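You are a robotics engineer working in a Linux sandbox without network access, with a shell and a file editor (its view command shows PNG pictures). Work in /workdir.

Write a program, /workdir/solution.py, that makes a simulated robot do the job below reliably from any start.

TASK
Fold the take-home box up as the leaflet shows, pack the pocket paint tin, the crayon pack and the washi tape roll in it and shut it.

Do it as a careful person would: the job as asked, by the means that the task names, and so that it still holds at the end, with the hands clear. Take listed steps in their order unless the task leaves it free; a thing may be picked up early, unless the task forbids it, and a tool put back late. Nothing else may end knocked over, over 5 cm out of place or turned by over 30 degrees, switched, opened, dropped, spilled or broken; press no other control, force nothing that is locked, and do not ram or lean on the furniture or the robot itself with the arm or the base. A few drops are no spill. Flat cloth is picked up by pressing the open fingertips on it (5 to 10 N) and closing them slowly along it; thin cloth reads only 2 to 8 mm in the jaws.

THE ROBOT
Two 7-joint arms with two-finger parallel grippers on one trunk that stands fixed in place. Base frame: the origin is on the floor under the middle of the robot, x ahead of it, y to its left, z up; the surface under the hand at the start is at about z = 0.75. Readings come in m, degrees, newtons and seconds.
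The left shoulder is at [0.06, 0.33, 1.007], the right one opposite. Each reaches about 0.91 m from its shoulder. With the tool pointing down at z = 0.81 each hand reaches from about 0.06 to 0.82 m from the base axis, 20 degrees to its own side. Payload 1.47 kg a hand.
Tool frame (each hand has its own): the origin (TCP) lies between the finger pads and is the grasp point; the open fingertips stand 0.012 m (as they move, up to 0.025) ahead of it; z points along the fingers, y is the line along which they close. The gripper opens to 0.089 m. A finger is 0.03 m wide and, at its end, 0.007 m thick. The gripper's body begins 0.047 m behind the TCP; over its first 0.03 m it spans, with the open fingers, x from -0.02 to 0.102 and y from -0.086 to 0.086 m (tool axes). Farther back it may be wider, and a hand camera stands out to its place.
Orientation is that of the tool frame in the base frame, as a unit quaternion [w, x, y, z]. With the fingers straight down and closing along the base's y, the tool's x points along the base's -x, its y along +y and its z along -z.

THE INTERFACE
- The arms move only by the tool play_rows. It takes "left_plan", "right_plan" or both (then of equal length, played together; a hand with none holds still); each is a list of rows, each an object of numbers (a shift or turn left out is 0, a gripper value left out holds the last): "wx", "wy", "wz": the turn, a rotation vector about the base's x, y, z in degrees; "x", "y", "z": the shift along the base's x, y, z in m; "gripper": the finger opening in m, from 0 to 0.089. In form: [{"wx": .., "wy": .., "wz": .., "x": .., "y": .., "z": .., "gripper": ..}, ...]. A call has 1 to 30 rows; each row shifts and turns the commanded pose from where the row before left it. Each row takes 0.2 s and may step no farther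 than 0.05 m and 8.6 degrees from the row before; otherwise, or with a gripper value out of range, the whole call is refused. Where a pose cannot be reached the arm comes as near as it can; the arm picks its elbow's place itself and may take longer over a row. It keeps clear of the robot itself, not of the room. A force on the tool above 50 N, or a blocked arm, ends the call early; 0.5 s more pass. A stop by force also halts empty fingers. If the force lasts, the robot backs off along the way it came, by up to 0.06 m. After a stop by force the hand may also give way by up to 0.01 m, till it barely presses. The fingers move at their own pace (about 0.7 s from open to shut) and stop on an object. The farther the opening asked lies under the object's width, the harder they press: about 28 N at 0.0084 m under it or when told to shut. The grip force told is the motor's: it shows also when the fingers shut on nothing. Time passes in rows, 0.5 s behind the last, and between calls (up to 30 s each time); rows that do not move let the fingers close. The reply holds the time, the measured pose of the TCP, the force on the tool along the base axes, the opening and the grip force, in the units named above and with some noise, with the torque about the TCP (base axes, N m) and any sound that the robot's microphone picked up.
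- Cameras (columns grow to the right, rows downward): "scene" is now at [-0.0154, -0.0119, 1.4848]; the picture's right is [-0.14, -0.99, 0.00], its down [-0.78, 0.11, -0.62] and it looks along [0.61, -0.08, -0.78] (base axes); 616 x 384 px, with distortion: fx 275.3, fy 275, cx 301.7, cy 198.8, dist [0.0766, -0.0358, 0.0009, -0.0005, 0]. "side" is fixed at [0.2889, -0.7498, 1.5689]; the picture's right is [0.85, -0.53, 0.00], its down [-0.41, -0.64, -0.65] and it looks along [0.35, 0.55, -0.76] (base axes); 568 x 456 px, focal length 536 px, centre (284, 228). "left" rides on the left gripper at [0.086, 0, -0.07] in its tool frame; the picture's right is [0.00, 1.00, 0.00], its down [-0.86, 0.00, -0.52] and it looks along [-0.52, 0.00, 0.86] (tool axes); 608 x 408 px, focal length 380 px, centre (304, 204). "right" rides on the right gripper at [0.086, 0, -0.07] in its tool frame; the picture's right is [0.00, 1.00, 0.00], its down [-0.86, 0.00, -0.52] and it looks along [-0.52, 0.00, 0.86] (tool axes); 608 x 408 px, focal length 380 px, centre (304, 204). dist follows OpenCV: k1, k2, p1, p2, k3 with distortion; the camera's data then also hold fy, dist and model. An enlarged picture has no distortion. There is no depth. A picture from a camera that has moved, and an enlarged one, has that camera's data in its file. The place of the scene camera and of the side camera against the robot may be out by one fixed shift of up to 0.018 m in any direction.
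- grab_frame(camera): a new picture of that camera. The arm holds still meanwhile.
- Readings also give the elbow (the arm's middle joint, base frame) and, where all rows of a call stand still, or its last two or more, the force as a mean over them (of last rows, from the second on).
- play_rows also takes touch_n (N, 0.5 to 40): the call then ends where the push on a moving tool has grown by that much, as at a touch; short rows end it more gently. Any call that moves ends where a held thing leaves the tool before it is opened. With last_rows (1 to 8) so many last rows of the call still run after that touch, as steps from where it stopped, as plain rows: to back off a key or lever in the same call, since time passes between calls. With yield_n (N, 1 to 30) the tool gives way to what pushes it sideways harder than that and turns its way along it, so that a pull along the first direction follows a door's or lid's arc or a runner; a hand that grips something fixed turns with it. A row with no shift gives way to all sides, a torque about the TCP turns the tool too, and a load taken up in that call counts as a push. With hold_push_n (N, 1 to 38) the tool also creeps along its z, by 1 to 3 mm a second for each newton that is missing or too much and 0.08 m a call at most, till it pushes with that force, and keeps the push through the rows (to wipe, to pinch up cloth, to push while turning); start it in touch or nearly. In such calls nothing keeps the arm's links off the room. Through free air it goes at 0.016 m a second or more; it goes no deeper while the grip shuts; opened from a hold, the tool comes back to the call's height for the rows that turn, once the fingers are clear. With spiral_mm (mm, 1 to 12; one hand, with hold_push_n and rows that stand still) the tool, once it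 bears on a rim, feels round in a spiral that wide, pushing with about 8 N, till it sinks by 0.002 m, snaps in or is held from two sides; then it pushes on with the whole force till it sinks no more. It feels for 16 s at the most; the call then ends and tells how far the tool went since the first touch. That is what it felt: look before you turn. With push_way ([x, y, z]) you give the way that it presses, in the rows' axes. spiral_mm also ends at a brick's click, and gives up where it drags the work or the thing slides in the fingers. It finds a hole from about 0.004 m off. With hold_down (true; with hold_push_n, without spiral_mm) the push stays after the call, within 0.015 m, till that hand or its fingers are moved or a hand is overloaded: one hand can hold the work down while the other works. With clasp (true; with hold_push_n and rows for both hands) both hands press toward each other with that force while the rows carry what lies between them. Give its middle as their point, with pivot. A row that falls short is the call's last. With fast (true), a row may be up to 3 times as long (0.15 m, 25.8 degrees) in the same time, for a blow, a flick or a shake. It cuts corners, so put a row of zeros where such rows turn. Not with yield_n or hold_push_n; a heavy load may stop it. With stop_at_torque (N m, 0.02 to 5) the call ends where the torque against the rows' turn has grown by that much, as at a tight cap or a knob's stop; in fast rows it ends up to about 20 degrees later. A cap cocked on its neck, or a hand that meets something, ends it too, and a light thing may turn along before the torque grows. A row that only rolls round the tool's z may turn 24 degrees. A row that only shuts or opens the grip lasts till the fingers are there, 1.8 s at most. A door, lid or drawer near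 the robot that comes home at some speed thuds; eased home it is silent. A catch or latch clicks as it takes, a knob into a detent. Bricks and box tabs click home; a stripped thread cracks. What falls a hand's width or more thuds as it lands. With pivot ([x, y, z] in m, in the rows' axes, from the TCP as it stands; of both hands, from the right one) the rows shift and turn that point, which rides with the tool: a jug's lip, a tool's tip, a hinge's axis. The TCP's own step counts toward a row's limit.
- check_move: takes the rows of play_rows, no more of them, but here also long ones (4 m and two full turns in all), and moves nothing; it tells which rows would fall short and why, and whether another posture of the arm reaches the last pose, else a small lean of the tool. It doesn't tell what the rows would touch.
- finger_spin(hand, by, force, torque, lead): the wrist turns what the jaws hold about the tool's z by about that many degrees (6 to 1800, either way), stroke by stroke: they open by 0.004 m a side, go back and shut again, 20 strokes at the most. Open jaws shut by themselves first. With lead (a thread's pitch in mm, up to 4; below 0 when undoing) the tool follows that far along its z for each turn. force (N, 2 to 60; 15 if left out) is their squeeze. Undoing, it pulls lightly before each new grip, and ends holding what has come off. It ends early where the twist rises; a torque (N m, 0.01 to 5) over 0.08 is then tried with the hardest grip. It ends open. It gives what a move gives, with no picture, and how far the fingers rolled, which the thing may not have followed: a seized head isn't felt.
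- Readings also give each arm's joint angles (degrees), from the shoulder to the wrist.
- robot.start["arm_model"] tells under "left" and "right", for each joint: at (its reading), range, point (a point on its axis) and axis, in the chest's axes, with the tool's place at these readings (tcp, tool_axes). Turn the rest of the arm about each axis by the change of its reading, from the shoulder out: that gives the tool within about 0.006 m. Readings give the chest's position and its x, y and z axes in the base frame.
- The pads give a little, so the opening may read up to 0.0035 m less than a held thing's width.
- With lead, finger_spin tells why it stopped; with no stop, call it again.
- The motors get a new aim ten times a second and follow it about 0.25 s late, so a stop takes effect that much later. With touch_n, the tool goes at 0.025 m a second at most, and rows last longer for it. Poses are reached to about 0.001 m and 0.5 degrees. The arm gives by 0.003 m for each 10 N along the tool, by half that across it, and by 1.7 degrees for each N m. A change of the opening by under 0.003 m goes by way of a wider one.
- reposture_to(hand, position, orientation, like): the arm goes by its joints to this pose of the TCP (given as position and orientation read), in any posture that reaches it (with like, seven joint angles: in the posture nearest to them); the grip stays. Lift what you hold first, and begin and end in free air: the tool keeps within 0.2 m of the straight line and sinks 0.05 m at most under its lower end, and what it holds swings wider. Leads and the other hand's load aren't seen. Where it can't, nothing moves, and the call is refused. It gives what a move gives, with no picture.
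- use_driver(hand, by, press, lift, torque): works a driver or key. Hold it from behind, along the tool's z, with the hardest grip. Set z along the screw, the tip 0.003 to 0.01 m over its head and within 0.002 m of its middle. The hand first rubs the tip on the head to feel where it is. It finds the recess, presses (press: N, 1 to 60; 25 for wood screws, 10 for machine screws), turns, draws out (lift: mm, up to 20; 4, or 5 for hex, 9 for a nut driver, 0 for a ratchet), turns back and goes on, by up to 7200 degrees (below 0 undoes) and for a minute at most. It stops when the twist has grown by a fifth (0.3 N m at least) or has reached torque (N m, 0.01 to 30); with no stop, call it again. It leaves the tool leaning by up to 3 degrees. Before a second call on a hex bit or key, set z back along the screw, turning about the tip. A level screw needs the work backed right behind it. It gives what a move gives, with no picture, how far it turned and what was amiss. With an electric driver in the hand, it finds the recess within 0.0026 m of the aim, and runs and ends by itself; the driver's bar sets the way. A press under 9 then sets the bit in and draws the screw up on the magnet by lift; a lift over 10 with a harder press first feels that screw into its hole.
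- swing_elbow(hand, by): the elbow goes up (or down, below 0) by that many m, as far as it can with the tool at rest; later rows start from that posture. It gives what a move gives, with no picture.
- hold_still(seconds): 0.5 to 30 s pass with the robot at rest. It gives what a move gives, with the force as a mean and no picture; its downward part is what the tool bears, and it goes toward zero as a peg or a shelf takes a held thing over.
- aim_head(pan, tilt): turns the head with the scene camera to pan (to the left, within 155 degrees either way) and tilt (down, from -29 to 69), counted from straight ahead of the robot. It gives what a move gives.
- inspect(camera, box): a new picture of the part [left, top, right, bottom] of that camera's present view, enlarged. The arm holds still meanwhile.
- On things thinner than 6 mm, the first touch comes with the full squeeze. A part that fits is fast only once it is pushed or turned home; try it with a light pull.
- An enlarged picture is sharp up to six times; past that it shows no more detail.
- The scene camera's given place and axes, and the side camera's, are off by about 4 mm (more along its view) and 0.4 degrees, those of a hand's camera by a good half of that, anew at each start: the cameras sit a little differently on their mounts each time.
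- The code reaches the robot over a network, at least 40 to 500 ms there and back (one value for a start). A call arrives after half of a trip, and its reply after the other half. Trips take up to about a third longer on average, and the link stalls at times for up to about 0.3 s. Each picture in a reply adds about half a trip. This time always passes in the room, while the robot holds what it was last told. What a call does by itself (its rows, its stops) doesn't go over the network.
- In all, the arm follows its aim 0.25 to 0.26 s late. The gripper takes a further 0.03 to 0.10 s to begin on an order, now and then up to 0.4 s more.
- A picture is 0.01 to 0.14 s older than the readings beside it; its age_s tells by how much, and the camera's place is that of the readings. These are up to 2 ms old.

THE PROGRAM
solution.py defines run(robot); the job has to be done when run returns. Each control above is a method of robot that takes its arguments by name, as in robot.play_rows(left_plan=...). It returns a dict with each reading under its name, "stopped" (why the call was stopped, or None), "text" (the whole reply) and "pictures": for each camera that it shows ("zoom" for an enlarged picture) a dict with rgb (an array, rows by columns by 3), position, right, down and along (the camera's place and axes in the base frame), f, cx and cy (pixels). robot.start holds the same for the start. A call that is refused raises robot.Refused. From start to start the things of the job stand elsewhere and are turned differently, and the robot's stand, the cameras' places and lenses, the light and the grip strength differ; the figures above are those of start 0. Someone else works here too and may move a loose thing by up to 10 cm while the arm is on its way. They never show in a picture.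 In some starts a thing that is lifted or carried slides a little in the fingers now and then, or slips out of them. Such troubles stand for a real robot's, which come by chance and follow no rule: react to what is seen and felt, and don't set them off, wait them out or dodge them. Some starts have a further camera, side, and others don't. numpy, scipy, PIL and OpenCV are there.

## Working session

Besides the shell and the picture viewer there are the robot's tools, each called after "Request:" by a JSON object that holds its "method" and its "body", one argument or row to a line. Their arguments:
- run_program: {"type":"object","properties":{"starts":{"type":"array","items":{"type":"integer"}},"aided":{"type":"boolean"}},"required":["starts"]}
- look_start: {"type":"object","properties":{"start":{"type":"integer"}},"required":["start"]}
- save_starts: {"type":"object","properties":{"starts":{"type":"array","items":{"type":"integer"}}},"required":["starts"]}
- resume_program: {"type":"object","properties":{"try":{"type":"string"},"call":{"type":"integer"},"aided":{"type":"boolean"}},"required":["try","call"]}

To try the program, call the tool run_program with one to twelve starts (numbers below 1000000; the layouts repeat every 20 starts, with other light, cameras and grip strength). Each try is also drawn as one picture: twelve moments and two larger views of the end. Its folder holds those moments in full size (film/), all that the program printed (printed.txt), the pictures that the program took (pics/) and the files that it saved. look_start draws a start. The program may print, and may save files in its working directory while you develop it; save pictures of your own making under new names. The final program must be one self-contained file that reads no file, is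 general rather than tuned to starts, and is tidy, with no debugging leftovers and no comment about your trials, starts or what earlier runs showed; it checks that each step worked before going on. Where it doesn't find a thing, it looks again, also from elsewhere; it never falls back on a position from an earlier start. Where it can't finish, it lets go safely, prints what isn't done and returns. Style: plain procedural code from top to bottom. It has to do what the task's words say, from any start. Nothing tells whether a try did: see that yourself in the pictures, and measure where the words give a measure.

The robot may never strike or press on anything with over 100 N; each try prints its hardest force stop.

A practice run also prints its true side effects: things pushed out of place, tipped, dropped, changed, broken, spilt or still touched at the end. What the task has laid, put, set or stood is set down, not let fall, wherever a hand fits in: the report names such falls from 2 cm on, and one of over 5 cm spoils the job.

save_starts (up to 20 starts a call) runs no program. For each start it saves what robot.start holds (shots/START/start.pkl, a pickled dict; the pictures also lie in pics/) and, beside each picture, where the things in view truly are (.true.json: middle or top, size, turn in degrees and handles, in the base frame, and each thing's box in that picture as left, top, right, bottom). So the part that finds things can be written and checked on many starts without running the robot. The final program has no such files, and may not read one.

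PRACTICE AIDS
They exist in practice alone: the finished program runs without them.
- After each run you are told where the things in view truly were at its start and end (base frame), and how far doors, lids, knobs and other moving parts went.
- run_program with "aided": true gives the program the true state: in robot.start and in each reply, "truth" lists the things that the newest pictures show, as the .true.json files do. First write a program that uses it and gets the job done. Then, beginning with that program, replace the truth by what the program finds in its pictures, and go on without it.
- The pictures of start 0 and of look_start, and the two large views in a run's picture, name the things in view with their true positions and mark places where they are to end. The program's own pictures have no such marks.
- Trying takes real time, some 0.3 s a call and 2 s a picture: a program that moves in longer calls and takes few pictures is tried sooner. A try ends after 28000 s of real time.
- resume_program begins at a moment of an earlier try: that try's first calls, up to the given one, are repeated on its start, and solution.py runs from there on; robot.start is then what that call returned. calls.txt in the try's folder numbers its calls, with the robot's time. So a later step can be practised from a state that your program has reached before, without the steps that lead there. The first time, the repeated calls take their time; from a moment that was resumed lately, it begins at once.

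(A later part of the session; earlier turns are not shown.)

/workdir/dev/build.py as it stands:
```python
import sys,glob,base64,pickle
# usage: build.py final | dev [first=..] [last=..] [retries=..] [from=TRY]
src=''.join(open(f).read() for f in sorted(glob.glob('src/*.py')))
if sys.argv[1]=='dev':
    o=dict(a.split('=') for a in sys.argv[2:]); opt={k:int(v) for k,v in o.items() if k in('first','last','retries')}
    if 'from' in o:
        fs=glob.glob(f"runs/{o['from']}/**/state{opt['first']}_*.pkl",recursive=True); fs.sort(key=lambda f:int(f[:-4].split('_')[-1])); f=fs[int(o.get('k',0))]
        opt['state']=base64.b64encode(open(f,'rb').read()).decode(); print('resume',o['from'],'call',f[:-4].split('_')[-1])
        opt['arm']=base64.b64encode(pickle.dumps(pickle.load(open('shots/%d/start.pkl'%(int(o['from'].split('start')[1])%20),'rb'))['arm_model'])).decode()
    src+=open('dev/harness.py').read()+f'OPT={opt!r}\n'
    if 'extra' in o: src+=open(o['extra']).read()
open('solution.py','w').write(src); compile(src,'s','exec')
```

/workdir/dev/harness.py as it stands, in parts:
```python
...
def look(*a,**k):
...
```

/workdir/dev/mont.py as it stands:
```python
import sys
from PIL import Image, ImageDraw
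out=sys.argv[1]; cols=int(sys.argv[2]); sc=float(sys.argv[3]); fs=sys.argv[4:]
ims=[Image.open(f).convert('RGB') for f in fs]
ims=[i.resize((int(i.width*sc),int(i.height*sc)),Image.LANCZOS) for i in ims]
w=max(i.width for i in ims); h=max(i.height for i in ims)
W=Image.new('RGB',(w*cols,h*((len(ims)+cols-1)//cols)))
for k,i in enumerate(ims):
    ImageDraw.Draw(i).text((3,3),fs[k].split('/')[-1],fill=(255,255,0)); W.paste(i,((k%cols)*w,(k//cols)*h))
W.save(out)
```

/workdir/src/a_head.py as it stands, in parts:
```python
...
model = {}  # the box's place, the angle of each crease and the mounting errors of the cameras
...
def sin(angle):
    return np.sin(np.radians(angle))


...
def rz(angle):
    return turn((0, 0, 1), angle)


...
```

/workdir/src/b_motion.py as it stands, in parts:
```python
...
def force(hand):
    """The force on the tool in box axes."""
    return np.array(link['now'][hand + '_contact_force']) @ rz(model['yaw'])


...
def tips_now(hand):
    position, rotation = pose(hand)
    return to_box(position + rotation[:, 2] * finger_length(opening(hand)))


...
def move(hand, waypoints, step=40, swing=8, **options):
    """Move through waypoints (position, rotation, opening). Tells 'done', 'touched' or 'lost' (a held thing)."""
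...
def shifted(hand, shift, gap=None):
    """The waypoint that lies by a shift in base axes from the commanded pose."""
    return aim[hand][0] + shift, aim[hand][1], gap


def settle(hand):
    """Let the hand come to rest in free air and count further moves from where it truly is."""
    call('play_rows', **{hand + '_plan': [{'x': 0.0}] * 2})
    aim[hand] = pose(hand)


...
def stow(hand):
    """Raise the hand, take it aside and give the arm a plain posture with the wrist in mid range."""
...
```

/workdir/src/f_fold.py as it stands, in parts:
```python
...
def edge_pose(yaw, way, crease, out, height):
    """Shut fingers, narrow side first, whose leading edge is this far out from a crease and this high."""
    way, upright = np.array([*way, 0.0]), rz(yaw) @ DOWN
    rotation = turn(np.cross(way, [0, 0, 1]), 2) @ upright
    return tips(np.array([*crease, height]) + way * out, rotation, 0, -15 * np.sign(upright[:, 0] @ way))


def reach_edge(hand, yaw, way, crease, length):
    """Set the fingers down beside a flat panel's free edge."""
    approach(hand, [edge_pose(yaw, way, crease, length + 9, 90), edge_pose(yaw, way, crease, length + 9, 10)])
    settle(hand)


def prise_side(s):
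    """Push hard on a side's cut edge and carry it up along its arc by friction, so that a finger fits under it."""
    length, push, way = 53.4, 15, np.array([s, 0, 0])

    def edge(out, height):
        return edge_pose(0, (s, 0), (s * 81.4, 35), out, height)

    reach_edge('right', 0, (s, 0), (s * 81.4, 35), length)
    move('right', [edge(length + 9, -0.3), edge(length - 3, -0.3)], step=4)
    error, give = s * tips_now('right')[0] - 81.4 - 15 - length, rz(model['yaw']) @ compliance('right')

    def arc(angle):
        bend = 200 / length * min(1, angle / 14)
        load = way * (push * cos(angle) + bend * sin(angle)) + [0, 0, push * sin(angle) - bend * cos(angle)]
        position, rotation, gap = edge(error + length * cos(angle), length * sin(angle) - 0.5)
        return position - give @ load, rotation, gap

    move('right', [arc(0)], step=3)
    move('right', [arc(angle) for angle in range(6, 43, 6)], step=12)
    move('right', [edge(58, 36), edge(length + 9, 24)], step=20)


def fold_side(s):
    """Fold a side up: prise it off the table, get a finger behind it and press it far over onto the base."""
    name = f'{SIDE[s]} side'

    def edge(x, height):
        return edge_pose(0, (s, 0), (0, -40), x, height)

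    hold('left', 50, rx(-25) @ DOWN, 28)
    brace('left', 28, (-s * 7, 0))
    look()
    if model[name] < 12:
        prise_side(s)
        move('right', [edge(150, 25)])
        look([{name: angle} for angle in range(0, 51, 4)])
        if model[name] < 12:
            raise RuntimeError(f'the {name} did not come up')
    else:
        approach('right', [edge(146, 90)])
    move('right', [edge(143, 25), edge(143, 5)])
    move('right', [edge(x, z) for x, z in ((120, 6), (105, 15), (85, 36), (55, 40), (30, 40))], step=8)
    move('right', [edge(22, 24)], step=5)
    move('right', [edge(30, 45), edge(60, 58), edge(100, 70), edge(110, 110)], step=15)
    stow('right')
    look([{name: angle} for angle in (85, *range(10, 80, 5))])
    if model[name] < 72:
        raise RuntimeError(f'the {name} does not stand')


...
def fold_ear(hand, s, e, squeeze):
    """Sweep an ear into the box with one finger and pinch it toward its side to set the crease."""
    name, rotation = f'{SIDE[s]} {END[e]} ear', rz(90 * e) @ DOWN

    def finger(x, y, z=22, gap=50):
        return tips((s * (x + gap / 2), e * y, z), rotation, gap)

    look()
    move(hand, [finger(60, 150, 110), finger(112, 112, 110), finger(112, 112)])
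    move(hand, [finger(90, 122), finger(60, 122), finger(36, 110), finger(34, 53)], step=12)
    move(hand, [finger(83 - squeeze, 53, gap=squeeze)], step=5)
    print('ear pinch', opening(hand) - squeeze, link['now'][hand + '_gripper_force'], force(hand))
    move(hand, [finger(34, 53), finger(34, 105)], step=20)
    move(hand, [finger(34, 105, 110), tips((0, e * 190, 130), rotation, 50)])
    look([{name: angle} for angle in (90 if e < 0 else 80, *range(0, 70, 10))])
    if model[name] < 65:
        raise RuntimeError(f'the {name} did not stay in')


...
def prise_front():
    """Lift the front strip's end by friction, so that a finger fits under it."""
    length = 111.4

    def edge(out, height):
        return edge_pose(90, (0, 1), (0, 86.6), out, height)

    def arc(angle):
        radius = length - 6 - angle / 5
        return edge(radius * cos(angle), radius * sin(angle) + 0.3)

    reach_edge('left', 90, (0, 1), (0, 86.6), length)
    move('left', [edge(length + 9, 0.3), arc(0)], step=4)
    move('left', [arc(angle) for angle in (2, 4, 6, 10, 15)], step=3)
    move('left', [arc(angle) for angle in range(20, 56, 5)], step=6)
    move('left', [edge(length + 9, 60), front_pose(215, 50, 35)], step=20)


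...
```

```bash
cd /workdir; grep -H "^edge\|^lift\|^down\|^rest" runs/01[89]*/printed.txt runs/02[0-4]*/printed.txt | cut -c6-190 | head -60; sed -n 1,10p dev/lib1.py; sed -n 18,40p dev/lib1.py; grep -n "def ahead" -A2 dev/lib0.py; grep -n "def comp" -A14 dev/lib*.py
```

```text
018_start7/printed.txt:rest l [176.5  19.6] F[0.1 0.4 0.5] r [96.  89.8] F[ 1.1  0.4 -0.4]  {'left side': 38.0, 'right lid wing': 0.6} [0.47, -0.135, 0.751] 164.0 0
018_start7/printed.txt:rest l [94.  89.4] F[ 0.2 -0.1  0.1] r [123.3  18.1] F[-0.1 -0.1  0. ]  {'right side': 0.8, 'left side': 33.3, 'left front ear': 0.9, 'left back ear': 1.2, 'left 
019_start17/printed.txt:down l [21.9  3.9] F[-5.7  2.7 14. ] r [29.  39.9] F[0.8 0.9 4.6]  {'left side': 134.5, 'right lid wing': 0.6} [0.421, -0.094, 0.751] -178.0 0
019_start17/printed.txt:rest l [21.8  3.9] F[-5.6  2.6 14.3] r [101.6  90.7] F[ 0.3 -0.  -0.1]  {'left side': 73.4, 'left back ear': -0.7, 'left front ear': -0.7, 'right lid wing': 0.6}
019_start17/printed.txt:down l [25.7 33.1] F[ 0.4 -0.9 -0.4] r [22.1  4.4] F[-2.7 -1.2 13.7]  {'right back ear': 1.2, 'left lid wing': 0.6, 'right lid wing': 0.6} [0.371, -0.102, 0.751]
019_start17/printed.txt:rest l [97.3 87.1] F[ 0.6 -0.3 -0.6] r [22.1  4.4] F[-1.7 -2.  13.8]  {'right back ear': 1.2, 'left lid wing': 0.6, 'right lid wing': 0.6} [0.371, -0.102, 0.751]
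021_start17/printed.txt:down l [27.1 34.5] F[-5.   3.5  3.8] r [26.   3.5] F[ 6.1  0.2 12.1]  {'left side': 1.2, 'right side': 136.7, 'right back ear': -3.8, 'right front ear': -3.9} [0
021_start17/printed.txt:rest 72.0
021_start17/printed.txt:down l [20.5 27.6] F[-4.   6.1 22.3] r [25.3  3.4] F[ 4.8 -1.6 14.7]  {'left side': 1.2, 'right side': 150.0, 'right back ear': -37.1, 'right front ear': -37.2} 
021_start17/printed.txt:rest 81.5
021_start17/printed.txt:down l [19.7 17.3] F[-1.   6.5 16.6] r [25.   3.4] F[ 5.  -2.2 15. ]  {'left side': 1.2, 'right side': 160.5, 'right back ear': -75.9, 'right front ear': -75.9} 
021_start17/printed.txt:rest 87.9
021_start17/printed.txt:down l [16.5  3.8] F[-3.8  2.6 13. ] r [18.3 29.8] F[-0.5  0.5 -1.4]  {'right side': 87.2, 'right back ear': -36.5, 'right front ear': -36.5, 'right lid wing': 1
021_start17/printed.txt:rest 0.0
021_start17/printed.txt:down l [15.6  4.7] F[-1.8  1.5  4.1] r [21.1  3. ] F[-3.7 -1.9  6.6]  {'right side': 87.2, 'right back ear': -36.4, 'right front ear': -36.5, 'right lid wing': 1
021_start17/printed.txt:rest 0.2
021_start17/printed.txt:down l [15.   5.1] F[-2.1  1.2  0.9] r [29.1  2.9] F[-1.5 -2.1  5.9]  {'right side': 87.2, 'right back ear': -36.4, 'right front ear': -36.4, 'right lid wing': 1
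021_start17/printed.txt:rest 0.2
021_start17/printed.txt:down l [15.5  5. ] F[-1.  -0.3  1.3] r [27.2  2.9] F[-1.2 -1.8  5.3]  {'right side': 87.2, 'right back ear': -36.4, 'right front ear': -36.4, 'right lid wing': 1
021_start17/printed.txt:rest 0.2
021_start17/printed.txt:rest -36.4
021_start17/printed.txt:rest 0.3
022_start17/printed.txt:lift tip [-115.5   -1.    27.5] F [-0.7 -0.6 -1.2] other [ 1.4 -1.1  3.8]  {'right side': 1.2} [0.435, -0.09, 0.751] -176.0 0
022_start17/printed.txt:rest tip [-133.6   -0.5  102.2] F [ 0.2  0.5 -0.2] other [2.3 0.4 2.4]  {'right side': 1.2} [0.435, -0.09, 0.751] -176.0 0
022_start17/printed.txt:lift tip [140.1   1.5  25.4] F [ 0.1 -0.  -0.4] other [-4.5  5.6 20.6]  {'right side': 1.2} [0.435, -0.091, 0.751] -177.0 0
022_start17/printed.txt:rest tip [159.9   2.3 101.5] F [ 0.5 -0.8 -0.2] other [-6.5  6.8 23.4]  {'right side': 1.2} [0.435, -0.091, 0.751] -177.0 0
022_start17/printed.txt:lift tip [ 124.2 -234.    21.1] F [-1.   0.7  0.8] other [-2.6  6.9 20.5]  {'right side': 1.2} [0.436, -0.093, 0.751] -177.0 0
022_start17/printed.txt:rest tip [ 147.6 -232.3   95.4] F [ 0.3  0.1 -0.3] other [-2.7  6.1 21.1]  {'right side': 1.2} [0.436, -0.093, 0.752] -177.0 0
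022_start17/printed.txt:lift tip [-124.4 -236.8   21.2] F [ 0.5 -0.5  0.3] other [-3.7  5.3 22. ]  {'right side': 1.2} [0.436, -0.093, 0.752] -177.0 0
022_start17/printed.txt:rest tip [-146.3 -236.7   96. ] F [-0.1  0.8 -0.4] other [-2.1  4.6 21.1]  {'right side': 1.2} [0.436, -0.093, 0.752] -177.0 0
023_start17/printed.txt:edge l [134.1   0. ] F[-7.1  2.6  2.5] r [7.  3.1] F[ 6.   2.2 27.8]  {} [0.426, -0.091, 0.751] -176.0 0
023_start17/printed.txt:lift l [118.3  38.6] F[-13.3   0.3   8.1] r [7.1 3.1] F[ 6.7  1.  27.8]  {'right side': 46.3} [0.426, -0.091, 0.751] -176.0 0
023_start17/printed.txt:rest l [141.5  82. ] F[-0.5  0.6  0.3] r [6.9 3.1] F[ 5.7  1.5 29.2]  {'right side': 19.7} [0.426, -0.091, 0.751] -176.0 0
023_start17/printed.txt:edge l [7.9 6.2] F[-0.5  0.1  3.1] r [132.4   0.2] F[2.7 0.2 0.9]  {'right side': 19.7} [0.424, -0.095, 0.751] -176.0 0
023_start17/printed.txt:lift l [7.9 6.2] F[-1.9  0.2  3.5] r [108.1  27.3] F[ 0.   0.7 -0.6]  {'right side': 19.7} [0.412, -0.096, 0.751] -175.0 0
023_start17/printed.txt:rest l [7.7 6.1] F[-0.3  0.   3.3] r [142.6  79.2] F[ 0.2 -0.5 -0.6]  {'right side': 19.7} [0.412, -0.096, 0.751] -175.0 0
023_start7/printed.txt:edge l [134.9   0.2] F[-6.2 -0.   3.4] r [5.8 3. ] F[ 5.4 -0.5 28.4]  {} [0.47, -0.135, 0.751] 164.0 0
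023_start7/printed.txt:lift l [120.6  36.5] F[-14.9  -2.5   6.3] r [6. 3.] F[ 6.2  0.6 27.3]  {'right side': 43.3} [0.47, -0.134, 0.751] 164.0 0
023_start7/printed.txt:rest l [143.5  80.7] F[ 0.2 -0.4 -0.4] r [5.9 3.1] F[ 6.8 -0.1 28.6]  {'right side': 16.6} [0.47, -0.134, 0.751] 164.0 0
023_start7/printed.txt:edge l [4.1 4.6] F[-2.5  0.7  5.2] r [134.6   0.1] F[ 2.7 -3.   5.2]  {'right side': 16.6} [0.469, -0.136, 0.751] 164.0 0
023_start7/printed.txt:lift l [4.7 4.5] F[-2.5  0.7  6. ] r [110.7  26.9] F[ 0.  -0.1 -0.5]  {'right side': 16.6} [0.459, -0.133, 0.751] 166.0 0
023_start7/printed.txt:rest l [4.6 4.5] F[-1.5  0.7  6.1] r [142.  78.] F[ 0.9 -0.3 -0.3]  {'right side': 16.6} [0.459, -0.133, 0.751] 166.0 0
024_start17/printed.txt:edge -0.4 [-6.8  0.3  3. ]
024_start17/printed.txt:lift [-135.2   33.8   37.2] F [-14.6  -3.    7.1]  {'right side': 43.2} [0.427, -0.092, 0.751] -176.0 0
024_start17/printed.txt:down [-38.1 -38.8  30.8] F [-7.3 -1.9 14.3]  {'right side': 147.0, 'right back ear': -27.4, 'right front ear': -27.4} [0.439, -0.084, 0.751] -169.0 0
024_start17/printed.txt:rest 77.0
024_start17/printed.txt:down [-29.5 -38.5  24.2] F [ 3.8 -0.8 16.8]  {'right side': 158.6, 'right back ear': -69.2, 'right front ear': -69.3} [0.439, -0.085, 0.751] -169.0 0
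024_start17/printed.txt:rest 85.5
024_start17/printed.txt:edge 0.3 [3.9 0.7 2.2]
024_start17/printed.txt:lift [137.7  32.9  35.5] F [14.7 -2.   7. ]  {'left side': 40.7, 'right side': 85.5, 'right back ear': -33.1, 'right front ear': -33.1} [0.438, -0.085, 0.751] -1
024_start17/printed.txt:down [ 41.1 -39.9  34.1] F [-2.4 -1.4 17.3]  {'left side': 144.1, 'right side': 85.5, 'left back ear': -19.4, 'left front ear': -19.4, 'right back ear': -33.1, '
024_start17/printed.txt:rest 77.6
024_start17/printed.txt:down [ 36.7 -39.6  27.9] F [-18.6  -4.1  35.4]  {'left side': 158.0, 'right side': 85.5, 'left back ear': -64.5, 'left front ear': -64.6, 'right back ear': -33.1
024_start17/printed.txt:rest 85.7
import re
def samples(h,wps,step,turn):
    p,R=S.cmd[h]; out=[]
    for w in wps:
        p1=np.array(w[0],float); R1=R if len(w)<2 or w[1] is None else w[1]
        v=Rot.from_matrix(R1@R.T).as_rotvec()
        n=max(1,int(np.ceil(max(np.linalg.norm(p1-p)/step,np.degrees(np.linalg.norm(v))/turn))))
        for i in range(1,n+1): out.append((p+(p1-p)*i/n,Rot.from_rotvec(v*i/n).as_matrix()@R,w[2] if len(w)>2 and i==1 else None))
        p,R=p1,R1
    return out
            if g is not None: r['gripper']=g
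            rows.append(r)
        r=note(S.robot.play_rows(**{h+'_plan':rows},**kw))
        if r['stopped']:
            S.cmd={k:pose(k) for k in S.cmd}
            if 'held thing left' in r['stopped']:
                k=int(re.search(r'row (\d+)',r['stopped']).group(1)); todo=todo[k-1:]; print('(left@%d)'%k,end=' '); continue
            ('as much as was asked' in r['stopped']) or print('STOP',h,r['stopped'][:200]); return r
        if 'out of reach' in r['text']:
            S.cmd[h]=pose(h); raise RuntimeError('reach')
        S.cmd[h]=(p,R); todo=todo[30:]
    if 'hold_push_n' in kw or 'yield_n' in kw: S.cmd[h]=pose(h)
    return r
60:def ahead(g):
61-    y=0.035465-(0.0889-g)/2
62-    return 0.012+np.sqrt(0.055**2-y*y)-0.04204
dev/lib0.py:123:def comp(h):
dev/lib0.py-124-    m=S.robot.start['arm_model'][h]; q=S.r[h+'_joint angles']; Pn=np.array(m['point']); A=np.array(m['axis']); t=np.array(m['tcp'])+0.024*np.array(m['tool_axes'])[2]
dev/lib0.py-125-    for j in range(7):
dev/lib0.py-126-        R=Rot.from_rotvec(A[j]*np.radians(q[j]-m['at'][j])).as_matrix()
dev/lib0.py-127-        t=Pn[j]+R@(t-Pn[j]); Pn[j+1:]=Pn[j]+(Pn[j+1:]-Pn[j])@R.T; A[j+1:]=A[j+1:]@R.T
dev/lib0.py-128-    J=np.cross(A,t-Pn).T
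dev/lib0.py-129-    return S.B.T@(J/KJ@J.T)@S.B*1000
```

```bash
cd /workdir; python - <<'E'
p='src/f_fold.py'; s=open(p).read()
def rep(a,b):
    global s
    assert s.count(a)==1,(a,s.count(a)); s=s.replace(a,b)
rep("edge_pose(yaw, way, crease, length + 9, 10)])\n    settle(hand)","edge_pose(yaw, way, crease, length + 9, 6)])\n    settle(hand)")
rep("move('right', [edge(length + 9, -0.3), edge(length - 3, -0.3)], step=4)","move('right', [edge(length + 9, -2), edge(length - 3, -2)], step=4)")
rep("length * sin(angle) - 0.5)","length * sin(angle) - 2.2)")
rep("""    move('right', [edge(143, 25), edge(143, 5)])
    move('right', [edge(x, z) for x, z in ((120, 6), (105, 15), (85, 36), (55, 40), (30, 40))], step=8)
    move('right', [edge(22, 24)], step=5)
    move('right', [edge(30, 45), edge(60, 58), edge(100, 70), edge(110, 110)], step=15)
    stow('right')
    look([{name: angle} for angle in (85, *range(10, 80, 5))])
    if model[name] < 72:
""","""    move('right', [edge(143, 25), edge(143, 3)])
    move('right', [edge(x, z) for x, z in ((129, 3), (124, 10), (119, 18), (110, 27), (97, 34), (81, 38), (55, 40),
                                           (36, 38), (18, 21))], step=7)
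    for _ in range(3):
        if tips_now('right')[2] > 26 and force('right')[2] < 32:
            depth = min(1.5 * (tips_now('right')[2] - 24.5), 6)
            move('right', [shifted('right', rz(model['yaw']) @ [-s * depth / 2, 0, -depth])], step=3)
    pressed = force('right')[2] > 5 and tips_now('right')[2] < 31
    move('right', [edge(24, 45), edge(60, 58), edge(100, 70), edge(110, 110)], step=15)
    stow('right')
    look([{name: angle} for angle in (85, *range(10, 80, 5))])
    if model[name] < 70 or not pressed:
""")
rep("finger(112, 112, 110), finger(112, 112)]","finger(118, 105, 110), finger(118, 105)]")
rep("move(hand, [finger(90, 122),","move(hand, [finger(92, 120),")
rep("radius * sin(angle) + 0.3)","radius * sin(angle) - 1.2)")
rep("edge(length + 9, 0.3)","edge(length + 9, -1.2)")
open(p,'w').write(s)
p='src/g_lid.py'; s=open(p).read()
rep("radius * sin(angle) + 0.3)","radius * sin(angle) - 1.2)")
rep("edge(length + 9, 0.3)","edge(length + 9, -1.2)")
open(p,'w').write(s)
E
python dev/build.py dev retries=0
```

```text
(no output)
```

Request:
{"method": "run_program", "body": {
  "starts": [17,7,3,12],
  "aided": true
}}

```text
start 17: the program ran to its end; ended at 102 s after 55 calls; force stops 0; side effects: none; picture: runs/055_start17/film.png
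truly, at the start (base frame, m): take-home box middle [0.426, -0.091, 0.751], turned -176.0 degrees; pocket paint tin middle [0.6, 0.184, 0.759], turned 176.0 degrees; take-home box inside top [0.426, -0.093, 0.753], turned -176.0 degrees; crayon pack middle [0.458, 0.234, 0.759], turned 96.0 degrees; washi tape roll middle [0.328, 0.152, 0.759], turned -96.0 degrees; take-home box left side middle [0.534, -0.083, 0.751], turned to -0.0 degrees (shut 90.0, open 0.0); take-home box back wall middle [0.434, -0.204, 0.751], turned to -0.0 degrees (shut 90.0, open 0.0); take-home box front wall middle [0.418, 0.022, 0.751], turned to -0.0 degrees (shut 90.0, open 0.0); take-home box right side middle [0.318, -0.098, 0.751], turned to -0.0 degrees (shut 90.0, open 0.0); take-home box left back ear middle [0.542, -0.196, 0.751], turned to 0.0 degrees (shut 90.0, open 0.0); take-home box left front ear middle [0.526, 0.029, 0.751], turned to -0.0 degrees (shut 90.0, open 0.0); take-home box wall top middle [0.416, 0.052, 0.751], turned to -0.0 degrees (shut 90.0, open 0.0); take-home box right back ear middle [0.326, -0.211, 0.751], turned to 0.0 degrees (shut 90.0, open 0.0); take-home box inner wall middle [0.414, 0.081, 0.751], turned to -0.0 degrees (shut 90.0, open 0.0); take-home box right front ear middle [0.311, 0.014, 0.751], turned to -0.0 degrees (shut 90.0, open 0.0); box leaflet middle [0.721, -0.187, 0.883], turned -88.0 degrees
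truly, at the end (base frame, m): take-home box middle [0.422, -0.089, 0.751], turned -175.0 degrees; pocket paint tin middle [0.6, 0.184, 0.759], turned 176.0 degrees; take-home box inside top [0.422, -0.091, 0.753], turned -175.0 degrees; crayon pack middle [0.458, 0.234, 0.759], turned 96.0 degrees; washi tape roll middle [0.328, 0.152, 0.759], turned -96.0 degrees; take-home box lid flap middle [0.448, -0.413, 0.752], turned to 0.0 degrees (shut 90.0, open 0.0); take-home box right lid wing middle [0.343, -0.321, 0.752], turned to 0.0 degrees (shut 90.0, open 0.0); take-home box lid middle [0.44, -0.31, 0.752], turned to -0.0 degrees (shut 90.0, open 0.0); take-home box left lid wing middle [0.537, -0.305, 0.752], turned to 0.1 degrees (shut 90.0, open 0.0); take-home box right back ear middle [0.323, -0.21, 0.752], turned to 0.1 degrees (shut 90.0, open 0.0); folded painting t-shirt middle [0.639, 0.575, 0.781], turned -89.0 degrees; take-home box back wall middle [0.431, -0.202, 0.752], turned to 0.0 degrees (shut 90.0, open 0.0); folded painting t-shirt middle [0.642, 0.58, 0.76], turned -91.0 degrees
truly, parts that move: take-home box left side turns from 90 (shut) to 0 (open) degrees: -0 at the start, -0 to 0.1 on the way, 0.1 at the end; take-home box back wall turns from 90 (shut) to 0 (open) degrees: -0 at the start, -0 to -0 on the way, 0 at the end; take-home box front wall turns from 90 (shut) to 0 (open) degrees: -0 at the start, -0 to -0 on the way, 0 at the end; take-home box right side turns from 90 (shut) to 0 (open) degrees: -0 at the start, -0 to 0.2 on the way, 0.2 at the end; take-home box left back ear turns from 90 (shut) to 0 (open) degrees: 0 at the start, 0 to 0.2 on the way, 0.2 at the end; take-home box left front ear turns from 90 (shut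) to 0 (open) degrees: -0 at the start, -0 to -0 on the way, 0 at the end; take-home box wall top turns from 90 (shut) to 0 (open) degrees: -0 at the start, -0 to -0 on the way, 0 at the end; take-home box right back ear turns from 90 (shut) to 0 (open) degrees: 0 at the start, 0 to 0.1 on the way, 0.1 at the end
#0 find the blank @0 t=0
#1 make room @25 t=45
  work [ 390. -150.   -5.]
#2 fold the near side @29 t=45
  L30 (425,-91,3.7) e(-0.6,-0.1,-0.2)
  L37 (427,-92,3.6) e(-0.5,-0.2,-0.2)
  L45 (427,-92,3.6) e(-0.7,-0.3,-0.2)
Could not fold the near side: the near side did not come up.
#2 fold the near side @55 t=102
dev stop

start 7: the program ran to its end; ended at 288 s after 170 calls; force stops 0; side effects: none; picture: runs/055_start7/film.png
truly, at the start (base frame, m): take-home box middle [0.469, -0.135, 0.751], turned 164.0 degrees; pocket paint tin middle [0.474, 0.206, 0.759], turned 72.0 degrees; take-home box inside top [0.469, -0.136, 0.753], turned 164.0 degrees; crayon pack middle [0.673, 0.22, 0.759], turned 165.0 degrees; washi tape roll middle [0.373, 0.112, 0.759], turned 45.0 degrees; take-home box front wall middle [0.501, -0.026, 0.751], turned to -0.0 degrees (shut 90.0, open 0.0); take-home box right side middle [0.365, -0.105, 0.751], turned to -0.0 degrees (shut 90.0, open 0.0); take-home box wall top middle [0.509, 0.003, 0.751], turned to -0.0 degrees (shut 90.0, open 0.0); take-home box right front ear middle [0.397, 0.003, 0.751], turned to -0.0 degrees (shut 90.0, open 0.0); take-home box left side middle [0.573, -0.165, 0.751], turned to -0.0 degrees (shut 90.0, open 0.0); take-home box inner wall middle [0.517, 0.031, 0.751], turned to -0.0 degrees (shut 90.0, open 0.0); take-home box back wall middle [0.438, -0.244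, 0.751], turned to -0.0 degrees (shut 90.0, open 0.0); take-home box left front ear middle [0.604, -0.057, 0.751], turned to -0.0 degrees (shut 90.0, open 0.0); take-home box right back ear middle [0.334, -0.213, 0.751], turned to 0.0 degrees (shut 90.0, open 0.0); take-home box left back ear middle [0.542, -0.273, 0.751], turned to 0.0 degrees (shut 90.0, open 0.0); take-home box lid middle [0.408, -0.347, 0.751], turned to 0.0 degrees (shut 90.0, open 0.0)
truly, at the end (base frame, m): take-home box middle [0.447, -0.134, 0.751], turned 163.0 degrees; pocket paint tin middle [0.474, 0.206, 0.759], turned 72.0 degrees; take-home box inside top [0.447, -0.136, 0.753], turned 163.0 degrees; crayon pack middle [0.673, 0.22, 0.759], turned 165.0 degrees; washi tape roll middle [0.354, 0.149, 0.759], turned 44.0 degrees; take-home box lid flap middle [0.351, -0.444, 0.751], turned to 0.0 degrees (shut 90.0, open 0.0); take-home box lid middle [0.381, -0.345, 0.752], turned to -0.1 degrees (shut 90.0, open 0.0); take-home box right lid wing middle [0.287, -0.32, 0.752], turned to 0.0 degrees (shut 90.0, open 0.0); take-home box left lid wing middle [0.474, -0.378, 0.752], turned to 0.0 degrees (shut 90.0, open 0.0); take-home box back wall middle [0.414, -0.242, 0.752], turned to 0.0 degrees (shut 90.0, open 0.0); take-home box right back ear middle [0.367, -0.199, 0.783], turned to 84.1 degrees (shut 90.0, open 0.0); take-home box left back ear middle [0.483, -0.234, 0.787], turned to 87.8 degrees (shut 90.0, open 0.0)
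truly, parts that move: take-home box front wall turns from 90 (shut) to 0 (open) degrees: -0 at the start, -0 to 0.1 on the way, 0.1 at the end; take-home box right side turns from 90 (shut) to 0 (open) degrees: -0 at the start, -0 to 158.5 on the way, 80.1 at the end; take-home box wall top turns from 90 (shut) to 0 (open) degrees: -0 at the start, -0 to -0 on the way, -0 at the end; take-home box right front ear turns from 90 (shut) to 0 (open) degrees: -0 at the start, -68.8 to 152.3 on the way, 82.3 at the end; take-home box left side turns from 90 (shut) to 0 (open) degrees: -0 at the start, -0 to 160.5 on the way, 68.7 at the end; take-home box inner wall turns from 90 (shut) to 0 (open) degrees: -0 at the start, -0 to -0 on the way, -0 at the end; take-home box back wall turns from 90 (shut) to 0 (open) degrees: -0 at the start, -0 to 1.7 on the way, 0 at the end; take-home box left front ear turns from 90 (shut) to 0 (open) degrees: -0 at the start, -75.5 to 142.6 on the way, 77.7 at the end
#0 find the blank @0 t=0
#1 make room @25 t=40
  work [ 440. -120.   -5.]
#2 fold the near side @45 t=66
  L46 (469,-136,-16.4) e(-0.3,-1.1,-0.3)
  L52 (470,-138,-16.5) e(-0.3,-1.4,-0.3)
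  L60 (470,-138,-16.3) e(-0.2,-1.2,-0.2) sN=17/16
  L70 (472,-138,-15.1) e(-0.7,-1.4,-0.2) sN=85/82 efN=0/-32 ebN=0/-32
#3 slide the box within reach @70 t=112
  L76 (468,-134,-14.6) e(-1.0,-1.2,0.1)
  L87 (439,-120,-5.3) e(-1.0,-1.0,-0.1)
#4 fold the far side @87 t=138
  L88 (439,-120,-5.3) e(-1.0,-1.0,-0.1)
  L94 (440,-121,-5.4) e(-1.1,-1.1,-0.1)
  L102 (440,-121,-5.4) e(-1.1,-1.3,-0.1) sF=17/16
  L113 (440,-121,-5.6) e(-1.2,-1.2,-0.1) sF=85/84 efF=0/-35 ebF=0/-35
#5 fold the back ears @113 t=186
  L117 (440,-120,-5.5) e(-1.0,-1.2,-0.1)
ear pinch -1.8999999999999986 0.5 [ 0.2 -0.4 -0.3]
  L123 (441,-121,-4.8) e(-1.3,-1.1,-0.2) ebN=90/84
  L124 (441,-121,-4.8) e(-1.3,-1.0,-0.2)
ear pinch -0.1999999999999993 0.7 [-0.7  0.5  0. ]
  L130 (438,-122,-6.3) e(-1.2,-1.1,-0.1) ebF=89/88
#6 fold the front ears @134 t=222
  L140 (438,-122,-6.3) e(-0.9,-0.7,-0.3)
  L147 (438,-121,-6.3) e(-1.5,-1.4,-0.1)
ear pinch -0.20000000000000284 0.3 [-1.2  0.8 -0.2]
  L154 (439,-121,-7.0) e(-1.0,-1.2,-0.2) efN=80/82
  L155 (439,-121,-7.1) e(-1.1,-1.4,-0.2)
ear pinch 0.10000000000000142 0.1 [-1.3 -0.1  0.2]
  L161 (447,-135,-17.6) e(-0.8,-1.3,-0.2) sF=71/69 efF=20/78
Could not fold the front ears: the far front ear did not stay in.
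#6 fold the front ears @170 t=288
dev stop

start 3: the program ran to its end; ended at 134 s after 81 calls; force stops 0; side effects: none; picture: runs/055_start3/film.png
truly, at the start (base frame, m): take-home box middle [0.555, -0.304, 0.751], turned -179.0 degrees; pocket paint tin middle [0.383, 0.116, 0.759], turned -26.0 degrees; take-home box inside top [0.555, -0.305, 0.753], turned -179.0 degrees; crayon pack middle [0.497, 0.159, 0.759], turned -34.0 degrees; washi tape roll middle [0.548, -0.05, 0.759], turned -12.0 degrees; take-home box right side middle [0.447, -0.305, 0.751], turned to -0.0 degrees (shut 90.0, open 0.0); take-home box right back ear middle [0.449, -0.418, 0.751], turned to 0.0 degrees (shut 90.0, open 0.0); take-home box right front ear middle [0.445, -0.193, 0.751], turned to -0.0 degrees (shut 90.0, open 0.0); take-home box back wall middle [0.557, -0.417, 0.751], turned to -0.0 degrees (shut 90.0, open 0.0); take-home box front wall middle [0.553, -0.19, 0.751], turned to -0.0 degrees (shut 90.0, open 0.0); take-home box wall top middle [0.553, -0.161, 0.751], turned to -0.0 degrees (shut 90.0, open 0.0); take-home box right lid wing middle [0.461, -0.53, 0.751], turned to 0.0 degrees (shut 90.0, open 0.0); take-home box left side middle [0.663, -0.302, 0.751], turned to -0.0 degrees (shut 90.0, open 0.0); take-home box inner wall middle [0.552, -0.131, 0.751], turned to -0.0 degrees (shut 90.0, open 0.0); take-home box lid middle [0.558, -0.525, 0.751], turned to 0.0 degrees (shut 90.0, open 0.0); take-home box left back ear middle [0.665, -0.415, 0.751], turned to 0.0 degrees (shut 90.0, open 0.0)
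truly, at the end (base frame, m): take-home box middle [0.557, -0.307, 0.751], turned -179.0 degrees; pocket paint tin middle [0.369, 0.188, 0.759], turned -26.0 degrees; take-home box inside top [0.557, -0.309, 0.753], turned -179.0 degrees; crayon pack middle [0.496, 0.2, 0.759], turned -34.0 degrees; washi tape roll middle [0.637, 0.052, 0.759], turned -12.0 degrees; take-home box right lid wing middle [0.462, -0.533, 0.752], turned to 0.0 degrees (shut 90.0, open 0.0); take-home box right back ear middle [0.451, -0.421, 0.752], turned to 0.1 degrees (shut 90.0, open 0.0); take-home box right side middle [0.449, -0.308, 0.752], turned to 0.0 degrees (shut 90.0, open 0.0); take-home box lid middle [0.56, -0.528, 0.751], turned to -0.0 degrees (shut 90.0, open 0.0); take-home box back wall middle [0.559, -0.42, 0.751], turned to 0.0 degrees (shut 90.0, open 0.0); take-home box lid flap middle [0.561, -0.632, 0.751], turned to -0.0 degrees (shut 90.0, open 0.0); take-home box right front ear middle [0.448, -0.196, 0.752], turned to 0.0 degrees (shut 90.0, open 0.0); take-home box left lid wing middle [0.658, -0.531, 0.752], turned to 0.0 degrees (shut 90.0, open 0.0); folded painting t-shirt middle [0.689, 0.526, 0.781], turned -89.0 degrees
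truly, parts that move: take-home box right side turns from 90 (shut) to 0 (open) degrees: -0 at the start, -0 to -0 on the way, 0 at the end; take-home box right back ear turns from 90 (shut) to 0 (open) degrees: 0 at the start, 0 to 0.1 on the way, 0.1 at the end; take-home box right front ear turns from 90 (shut) to 0 (open) degrees: -0 at the start, -0 to -0 on the way, 0 at the end; take-home box back wall turns from 90 (shut) to 0 (open) degrees: -0 at the start, -0 to -0 on the way, 0 at the end; take-home box front wall turns from 90 (shut) to 0 (open) degrees: -0 at the start, -0 to 0.1 on the way, 0.1 at the end; take-home box wall top turns from 90 (shut) to 0 (open) degrees: -0 at the start, -0 to -0 on the way, -0 at the end; take-home box right lid wing turns from 90 (shut) to 0 (open) degrees: 0 at the start, 0 to 0 on the way, 0 at the end; take-home box left side turns from 90 (shut) to 0 (open) degrees: -0 at the start, -0 to 0.2 on the way, 0.2 at the end
#0 find the blank @0 t=0
#1 make room @25 t=42
  work [ 440. -120.   -5.]
#2 fold the near side @69 t=106
  L70 (556,-303,1.0) e(0.7,1.2,0.3)
  STOP 76 stopped in row 5 (left hand): the arm was blocked (hand on something outside); the commanded pose is now the m
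Could not fold the near side: the left hand does not hold the box down.
#2 fold the near side @81 t=134
dev stop

start 12: the program ran to its end; ended at 117 s after 60 calls; force stops 0; side effects: none; picture: runs/055_start12/film.png
truly, at the start (base frame, m): take-home box middle [0.452, -0.082, 0.751], turned -166.0 degrees; pocket paint tin middle [0.487, 0.203, 0.759], turned 154.0 degrees; take-home box inside top [0.453, -0.084, 0.753], turned -166.0 degrees; crayon pack middle [0.686, 0.113, 0.759], turned -118.0 degrees; washi tape roll middle [0.363, 0.16, 0.759], turned -82.0 degrees; take-home box back wall middle [0.481, -0.192, 0.751], turned to -0.0 degrees (shut 90.0, open 0.0); take-home box right back ear middle [0.376, -0.218, 0.751], turned to 0.0 degrees (shut 90.0, open 0.0); take-home box right side middle [0.348, -0.109, 0.751], turned to -0.0 degrees (shut 90.0, open 0.0); take-home box inner wall middle [0.409, 0.085, 0.751], turned to -0.0 degrees (shut 90.0, open 0.0); take-home box lid middle [0.508, -0.296, 0.751], turned to 0.0 degrees (shut 90.0, open 0.0); take-home box left back ear middle [0.585, -0.164, 0.751], turned to 0.0 degrees (shut 90.0, open 0.0); take-home box right lid wing middle [0.414, -0.324, 0.751], turned to 0.0 degrees (shut 90.0, open 0.0); take-home box wall top middle [0.417, 0.057, 0.751], turned to -0.0 degrees (shut 90.0, open 0.0); take-home box left side middle [0.557, -0.055, 0.751], turned to -0.0 degrees (shut 90.0, open 0.0); take-home box left front ear middle [0.529, 0.054, 0.751], turned to -0.0 degrees (shut 90.0, open 0.0); take-home box front wall middle [0.424, 0.028, 0.751], turned to -0.0 degrees (shut 90.0, open 0.0)
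truly, at the end (base frame, m): take-home box middle [0.454, -0.079, 0.751], turned -162.0 degrees; pocket paint tin middle [0.487, 0.203, 0.759], turned 154.0 degrees; take-home box inside top [0.454, -0.081, 0.753], turned -162.0 degrees; crayon pack middle [0.686, 0.113, 0.759], turned -118.0 degrees; washi tape roll middle [0.363, 0.16, 0.759], turned -82.0 degrees; take-home box right lid wing middle [0.431, -0.323, 0.752], turned to 0.0 degrees (shut 90.0, open 0.0); take-home box lid flap middle [0.555, -0.387, 0.752], turned to 0.0 degrees (shut 90.0, open 0.0); take-home box right back ear middle [0.392, -0.213, 0.776], turned to -34.5 degrees (shut 90.0, open 0.0); take-home box lid middle [0.523, -0.289, 0.752], turned to -0.1 degrees (shut 90.0, open 0.0)
truly, parts that move: take-home box back wall turns from 90 (shut) to 0 (open) degrees: -0 at the start, -0 to 0.8 on the way, 0.1 at the end; take-home box right back ear turns from 90 (shut) to 0 (open) degrees: 0 at the start, -72.8 to 0 on the way, -34.5 at the end; take-home box right side turns from 90 (shut) to 0 (open) degrees: -0 at the start, -0 to 159.6 on the way, 83.9 at the end; take-home box inner wall turns from 90 (shut) to 0 (open) degrees: -0 at the start, -0 to -0 on the way, -0 at the end; take-home box lid turns from 90 (shut) to 0 (open) degrees: 0 at the start, -1 to 0 on the way, -0.1 at the end; take-home box left back ear turns from 90 (shut) to 0 (open) degrees: 0 at the start, 0 to 0.6 on the way, 0.6 at the end; take-home box right lid wing turns from 90 (shut) to 0 (open) degrees: 0 at the start, 0 to 0 on the way, 0 at the end; take-home box wall top turns from 90 (shut) to 0 (open) degrees: -0 at the start, -0 to -0 on the way, -0 at the end
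#0 find the blank @0 t=0
#1 make room @25 t=47
  work [ 430. -130.   -5.]
#2 fold the near side @29 t=47
  L30 (453,-82,14.3) e(0.7,0.4,-0.3)
  L37 (453,-82,14.3) e(0.4,0.3,-0.1)
  L45 (454,-83,14.4) e(0.3,0.1,-0.2) sN=13/14
  L55 (458,-80,17.8) e(0.1,0.1,-0.0) sN=65/84 efN=-0/-34 ebN=0/-34
Could not fold the near side: the near side does not stand.
#2 fold the near side @60 t=117
dev stop
```

```bash
cd /workdir; f(){ awk -v a=$2 -v b=$3 '$1>=a&&$1<=b' runs/$1/trace.txt | grep -v "stow\.\|rise\." | cut -d' ' -f1,3- | sed 's/_run_code\.//' ; }; f 055_start17 39 44; echo; f 055_start7 148 161;echo; f 055_start3 71 77; echo; f 055_start12 39 52; cat > dev/tr <<'E'
#!/bin/bash
awk -v a=$2 -v b=$3 '$1>=a&&$1<=b' /workdir/runs/$1/trace.txt | grep -v "stow\.\|rise\." | cut -d' ' -f1,3- | sed 's/_run_code\.//; s/\. / /g; s/\.\]/]/g; s/  */ /g; s/\[ /[/g; s/STOP stopped in//'
E
chmod +x dev/tr
```

```text
39 reach_edge.settle:199 R[-156.5   34.2    5.3] F[-0.  1.  1.] g0.0/17 L[-2.2 53.5  3.7] F[ 5.  1. 28.] g0.1/18
40 fold_side.prise_side:776 R[-149.    36.1    0.7] F[-4. -1.  4.] g0.0/16 L[-2.3 53.5  3.7] F[ 4.  0. 27.] g0.1/17
41 fold_side.prise_side:785 R[-149.    36.1    0.9] F[-10.   1.   0.] g0.0/16 L[-2.3 53.5  3.7] F[ 4.  0. 28.] g0.1/18
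42 fold_side.prise_side:786 R[-131.6   34.3   38. ] F[0. 0. 1.] g0.0/18 L[-2.4 53.5  3.7] F[ 4.  0. 27.] g0.1/18
43 fold_side.prise_side:787 R[-160.2   35.2   26.3] F[ 0. -0.  1.] g0.0/18 L[-2.4 53.5  3.7] F[ 4.  1. 28.] g0.1/18
44 fold_side:802 R[-167.4  -40.7   29.3] F[-0. -0.  0.] g0.0/18 L[-2.4 53.5  3.7] F[ 3.  1. 27.] g0.1/17

148 fold_ears.fold_ear:856 L[-141.4  103.1   22.5] F[-1. -1.  1.] g49.9/0 R[  1.1 -40.1   3.8] F[ 0.  1. 13.] g0.0/16
149 fold_ears.fold_ear:857 L[-58.4  53.   21.9] F[ 1.  1. -0.] g49.9/1 R[  1.1 -40.1   3.8] F[ 0.  1. 14.] g0.0/16
150 fold_ears.fold_ear:858 L[-67.8  53.   22.2] F[0. 1. 0.] g27.8/0 R[  1.4 -40.2   3.7] F[-0.  0. 15.] g0.0/17 STOP stopped in row 3 (left hand): the held thing left the tool; 
151 fold_ears.fold_ear:858 L[-68.9  53.7  22.2] F[-1.  1. -0.] g27.8/0 R[  1.4 -40.2   3.8] F[ 1.  1. 13.] g0.0/17
152 fold_ears.fold_ear:860 L[-59.7 104.3  21.6] F[-0. -0. -0.] g49.9/0 R[  1.1 -39.7   3.8] F[ 0.  2. 13.] g0.0/17
153 fold_ears.fold_ear:861 L[ -1.  188.2 130.7] F[ 1.  0. -1.] g49.9/0 R[  1.2 -39.6   3.7] F[-0.  1. 17.] g0.0/17
156 fold_ears.fold_ear:856 L[143.4  99.9  29.2] F[ 0. -2.  5.] g54.2/1 R[  3.  -41.1   4.9] F[ 3. -0. 12.] g0.0/16
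157 fold_ears.fold_ear:857 L[58.6 51.9 20.4] F[-0.  1.  0.] g49.9/0 R[  2.4 -43.6   3.8] F[ 2. -4. 13.] g0.0/17
158 fold_ears.fold_ear:858 L[68.2 52.  20.1] F[-1. -0.  0.] g28.1/0 R[  2.4 -43.5   3.8] F[ 1. -4. 14.] g0.0/17
159 fold_ears.fold_ear:860 L[ 59.3 104.8  21.3] F[0. 1. 1.] g49.9/0 R[  2.4 -43.3   3.8] F[ 0. -5. 14.] g0.0/17
160 fold_ears.fold_ear:861 L[  1.7 187.7 127.5] F[ 1. -0. -0.] g49.9/0 R[  2.4 -43.2   3.9] F[ 2. -3. 13.] g0.0/17

71 hold.approach:235 L[ 0.7 48.9 13.1] F[-0.  1. -0.] g0.1/22
72 fold_side.hold:265 L[ 1.  48.5  5. ] F[-0.  0.  1.] g0.1/22 STOP stopped in row 1 (left hand): the force on the tool changed 
73 hold.press:241 L[ 3.6 45.4  3.5] F[-6.  8. 26.] g0.1/22
74 brace.press:241 L[ 3.7 45.3  3.7] F[ 2. -1. 27.] g0.1/22
75 brace.press:241 L[ 3.7 45.3  3.6] F[ 2.  0. 28.] g0.1/22
76 brace.press:241 L[ 3.4 45.5  4.9] F[-1.  0.  2.] g0.1/22 STOP stopped in row 5 (left hand): the arm was blocked (hand on s

39 reach_edge.settle:199 R[-159.2   36.4    8.8] F[ 0. -0.  1.] g0.0/23 L[ 1.7 47.4  3.4] F[ 5.  0. 29.] g0.2/23
40 fold_side.prise_side:776 R[-150.    34.     0.6] F[-8. -0. 11.] g0.0/22 L[ 1.6 47.4  3.4] F[ 6.  0. 29.] g0.2/22
41 fold_side.prise_side:785 R[-150.    34.     0.8] F[-14.  -2.  11.] g0.0/22 L[ 1.6 47.4  3.4] F[ 6.  0. 28.] g0.2/22
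42 fold_side.prise_side:786 R[-139.2   33.5   33.2] F[-16.   2.   6.] g0.0/22 L[ 1.8 47.2  3.4] F[ 7. -0. 28.] g0.2/23
43 fold_side.prise_side:787 R[-158.3   32.6   23.8] F[ 0.  1. -0.] g0.0/23 L[ 1.8 47.2  3.4] F[ 6.  0. 29.] g0.2/23
44 fold_side:802 R[-165.6  -41.    27.1] F[ 0. -1. -1.] g0.0/23 L[ 1.8 47.2  3.4] F[ 5.  1. 29.] g0.2/22
46 fold_side:808 R[-157.3  -42.1    2.3] F[-0. -0. -0.] g0.0/22 L[ 1.7 47.3  3.4] F[ 5.  1. 28.] g0.2/23
47 fold_side:809 R[-32.1 -40.4  27.2] F[-5.  0. 15.] g0.0/22 L[ 2.5 48.6  3.4] F[ 7.  2. 29.] g0.2/23
48 fold_side:814 R[-29.1 -40.4  21. ] F[-4.  1. 10.] g0.0/22 L[ 2.5 48.6  3.4] F[ 5.  2. 30.] g0.2/22
49 fold_side:816 R[-127.9  -42.3  107.3] F[ 0. -0.  1.] g0.0/23 L[ 2.4 48.6  3.4] F[ 7.  2. 29.] g0.2/22
52 fold_side.stow:221 R[-221.7 -373.8  264. ] F[-1. -0. -0.] g0.0/22 L[ 1.9 48.5  3.4] F[ 6.  1. 26.] g0.2/22
```

```bash
cd /workdir; ls runs/055_start12/pics | grep zoom.png | tail -2;  ls runs/055_start7/pics | grep zoom.png | tail -8 | tr '\n' ' '; python dev/mont.py pics/m.png 2 1.1 $(ls runs/055_start12/pics/*zoom.png | tail -1) $(ls runs/055_start7/pics/*zoom.png | tail -7 | sed -n '1p;4p;7p')
```

```text
055_zoom.png
068_zoom.png
148_zoom.png 149_zoom.png 156_zoom.png 167_zoom.png 175_zoom.png 183_zoom.png 184_zoom.png 191_zoom.png 
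```

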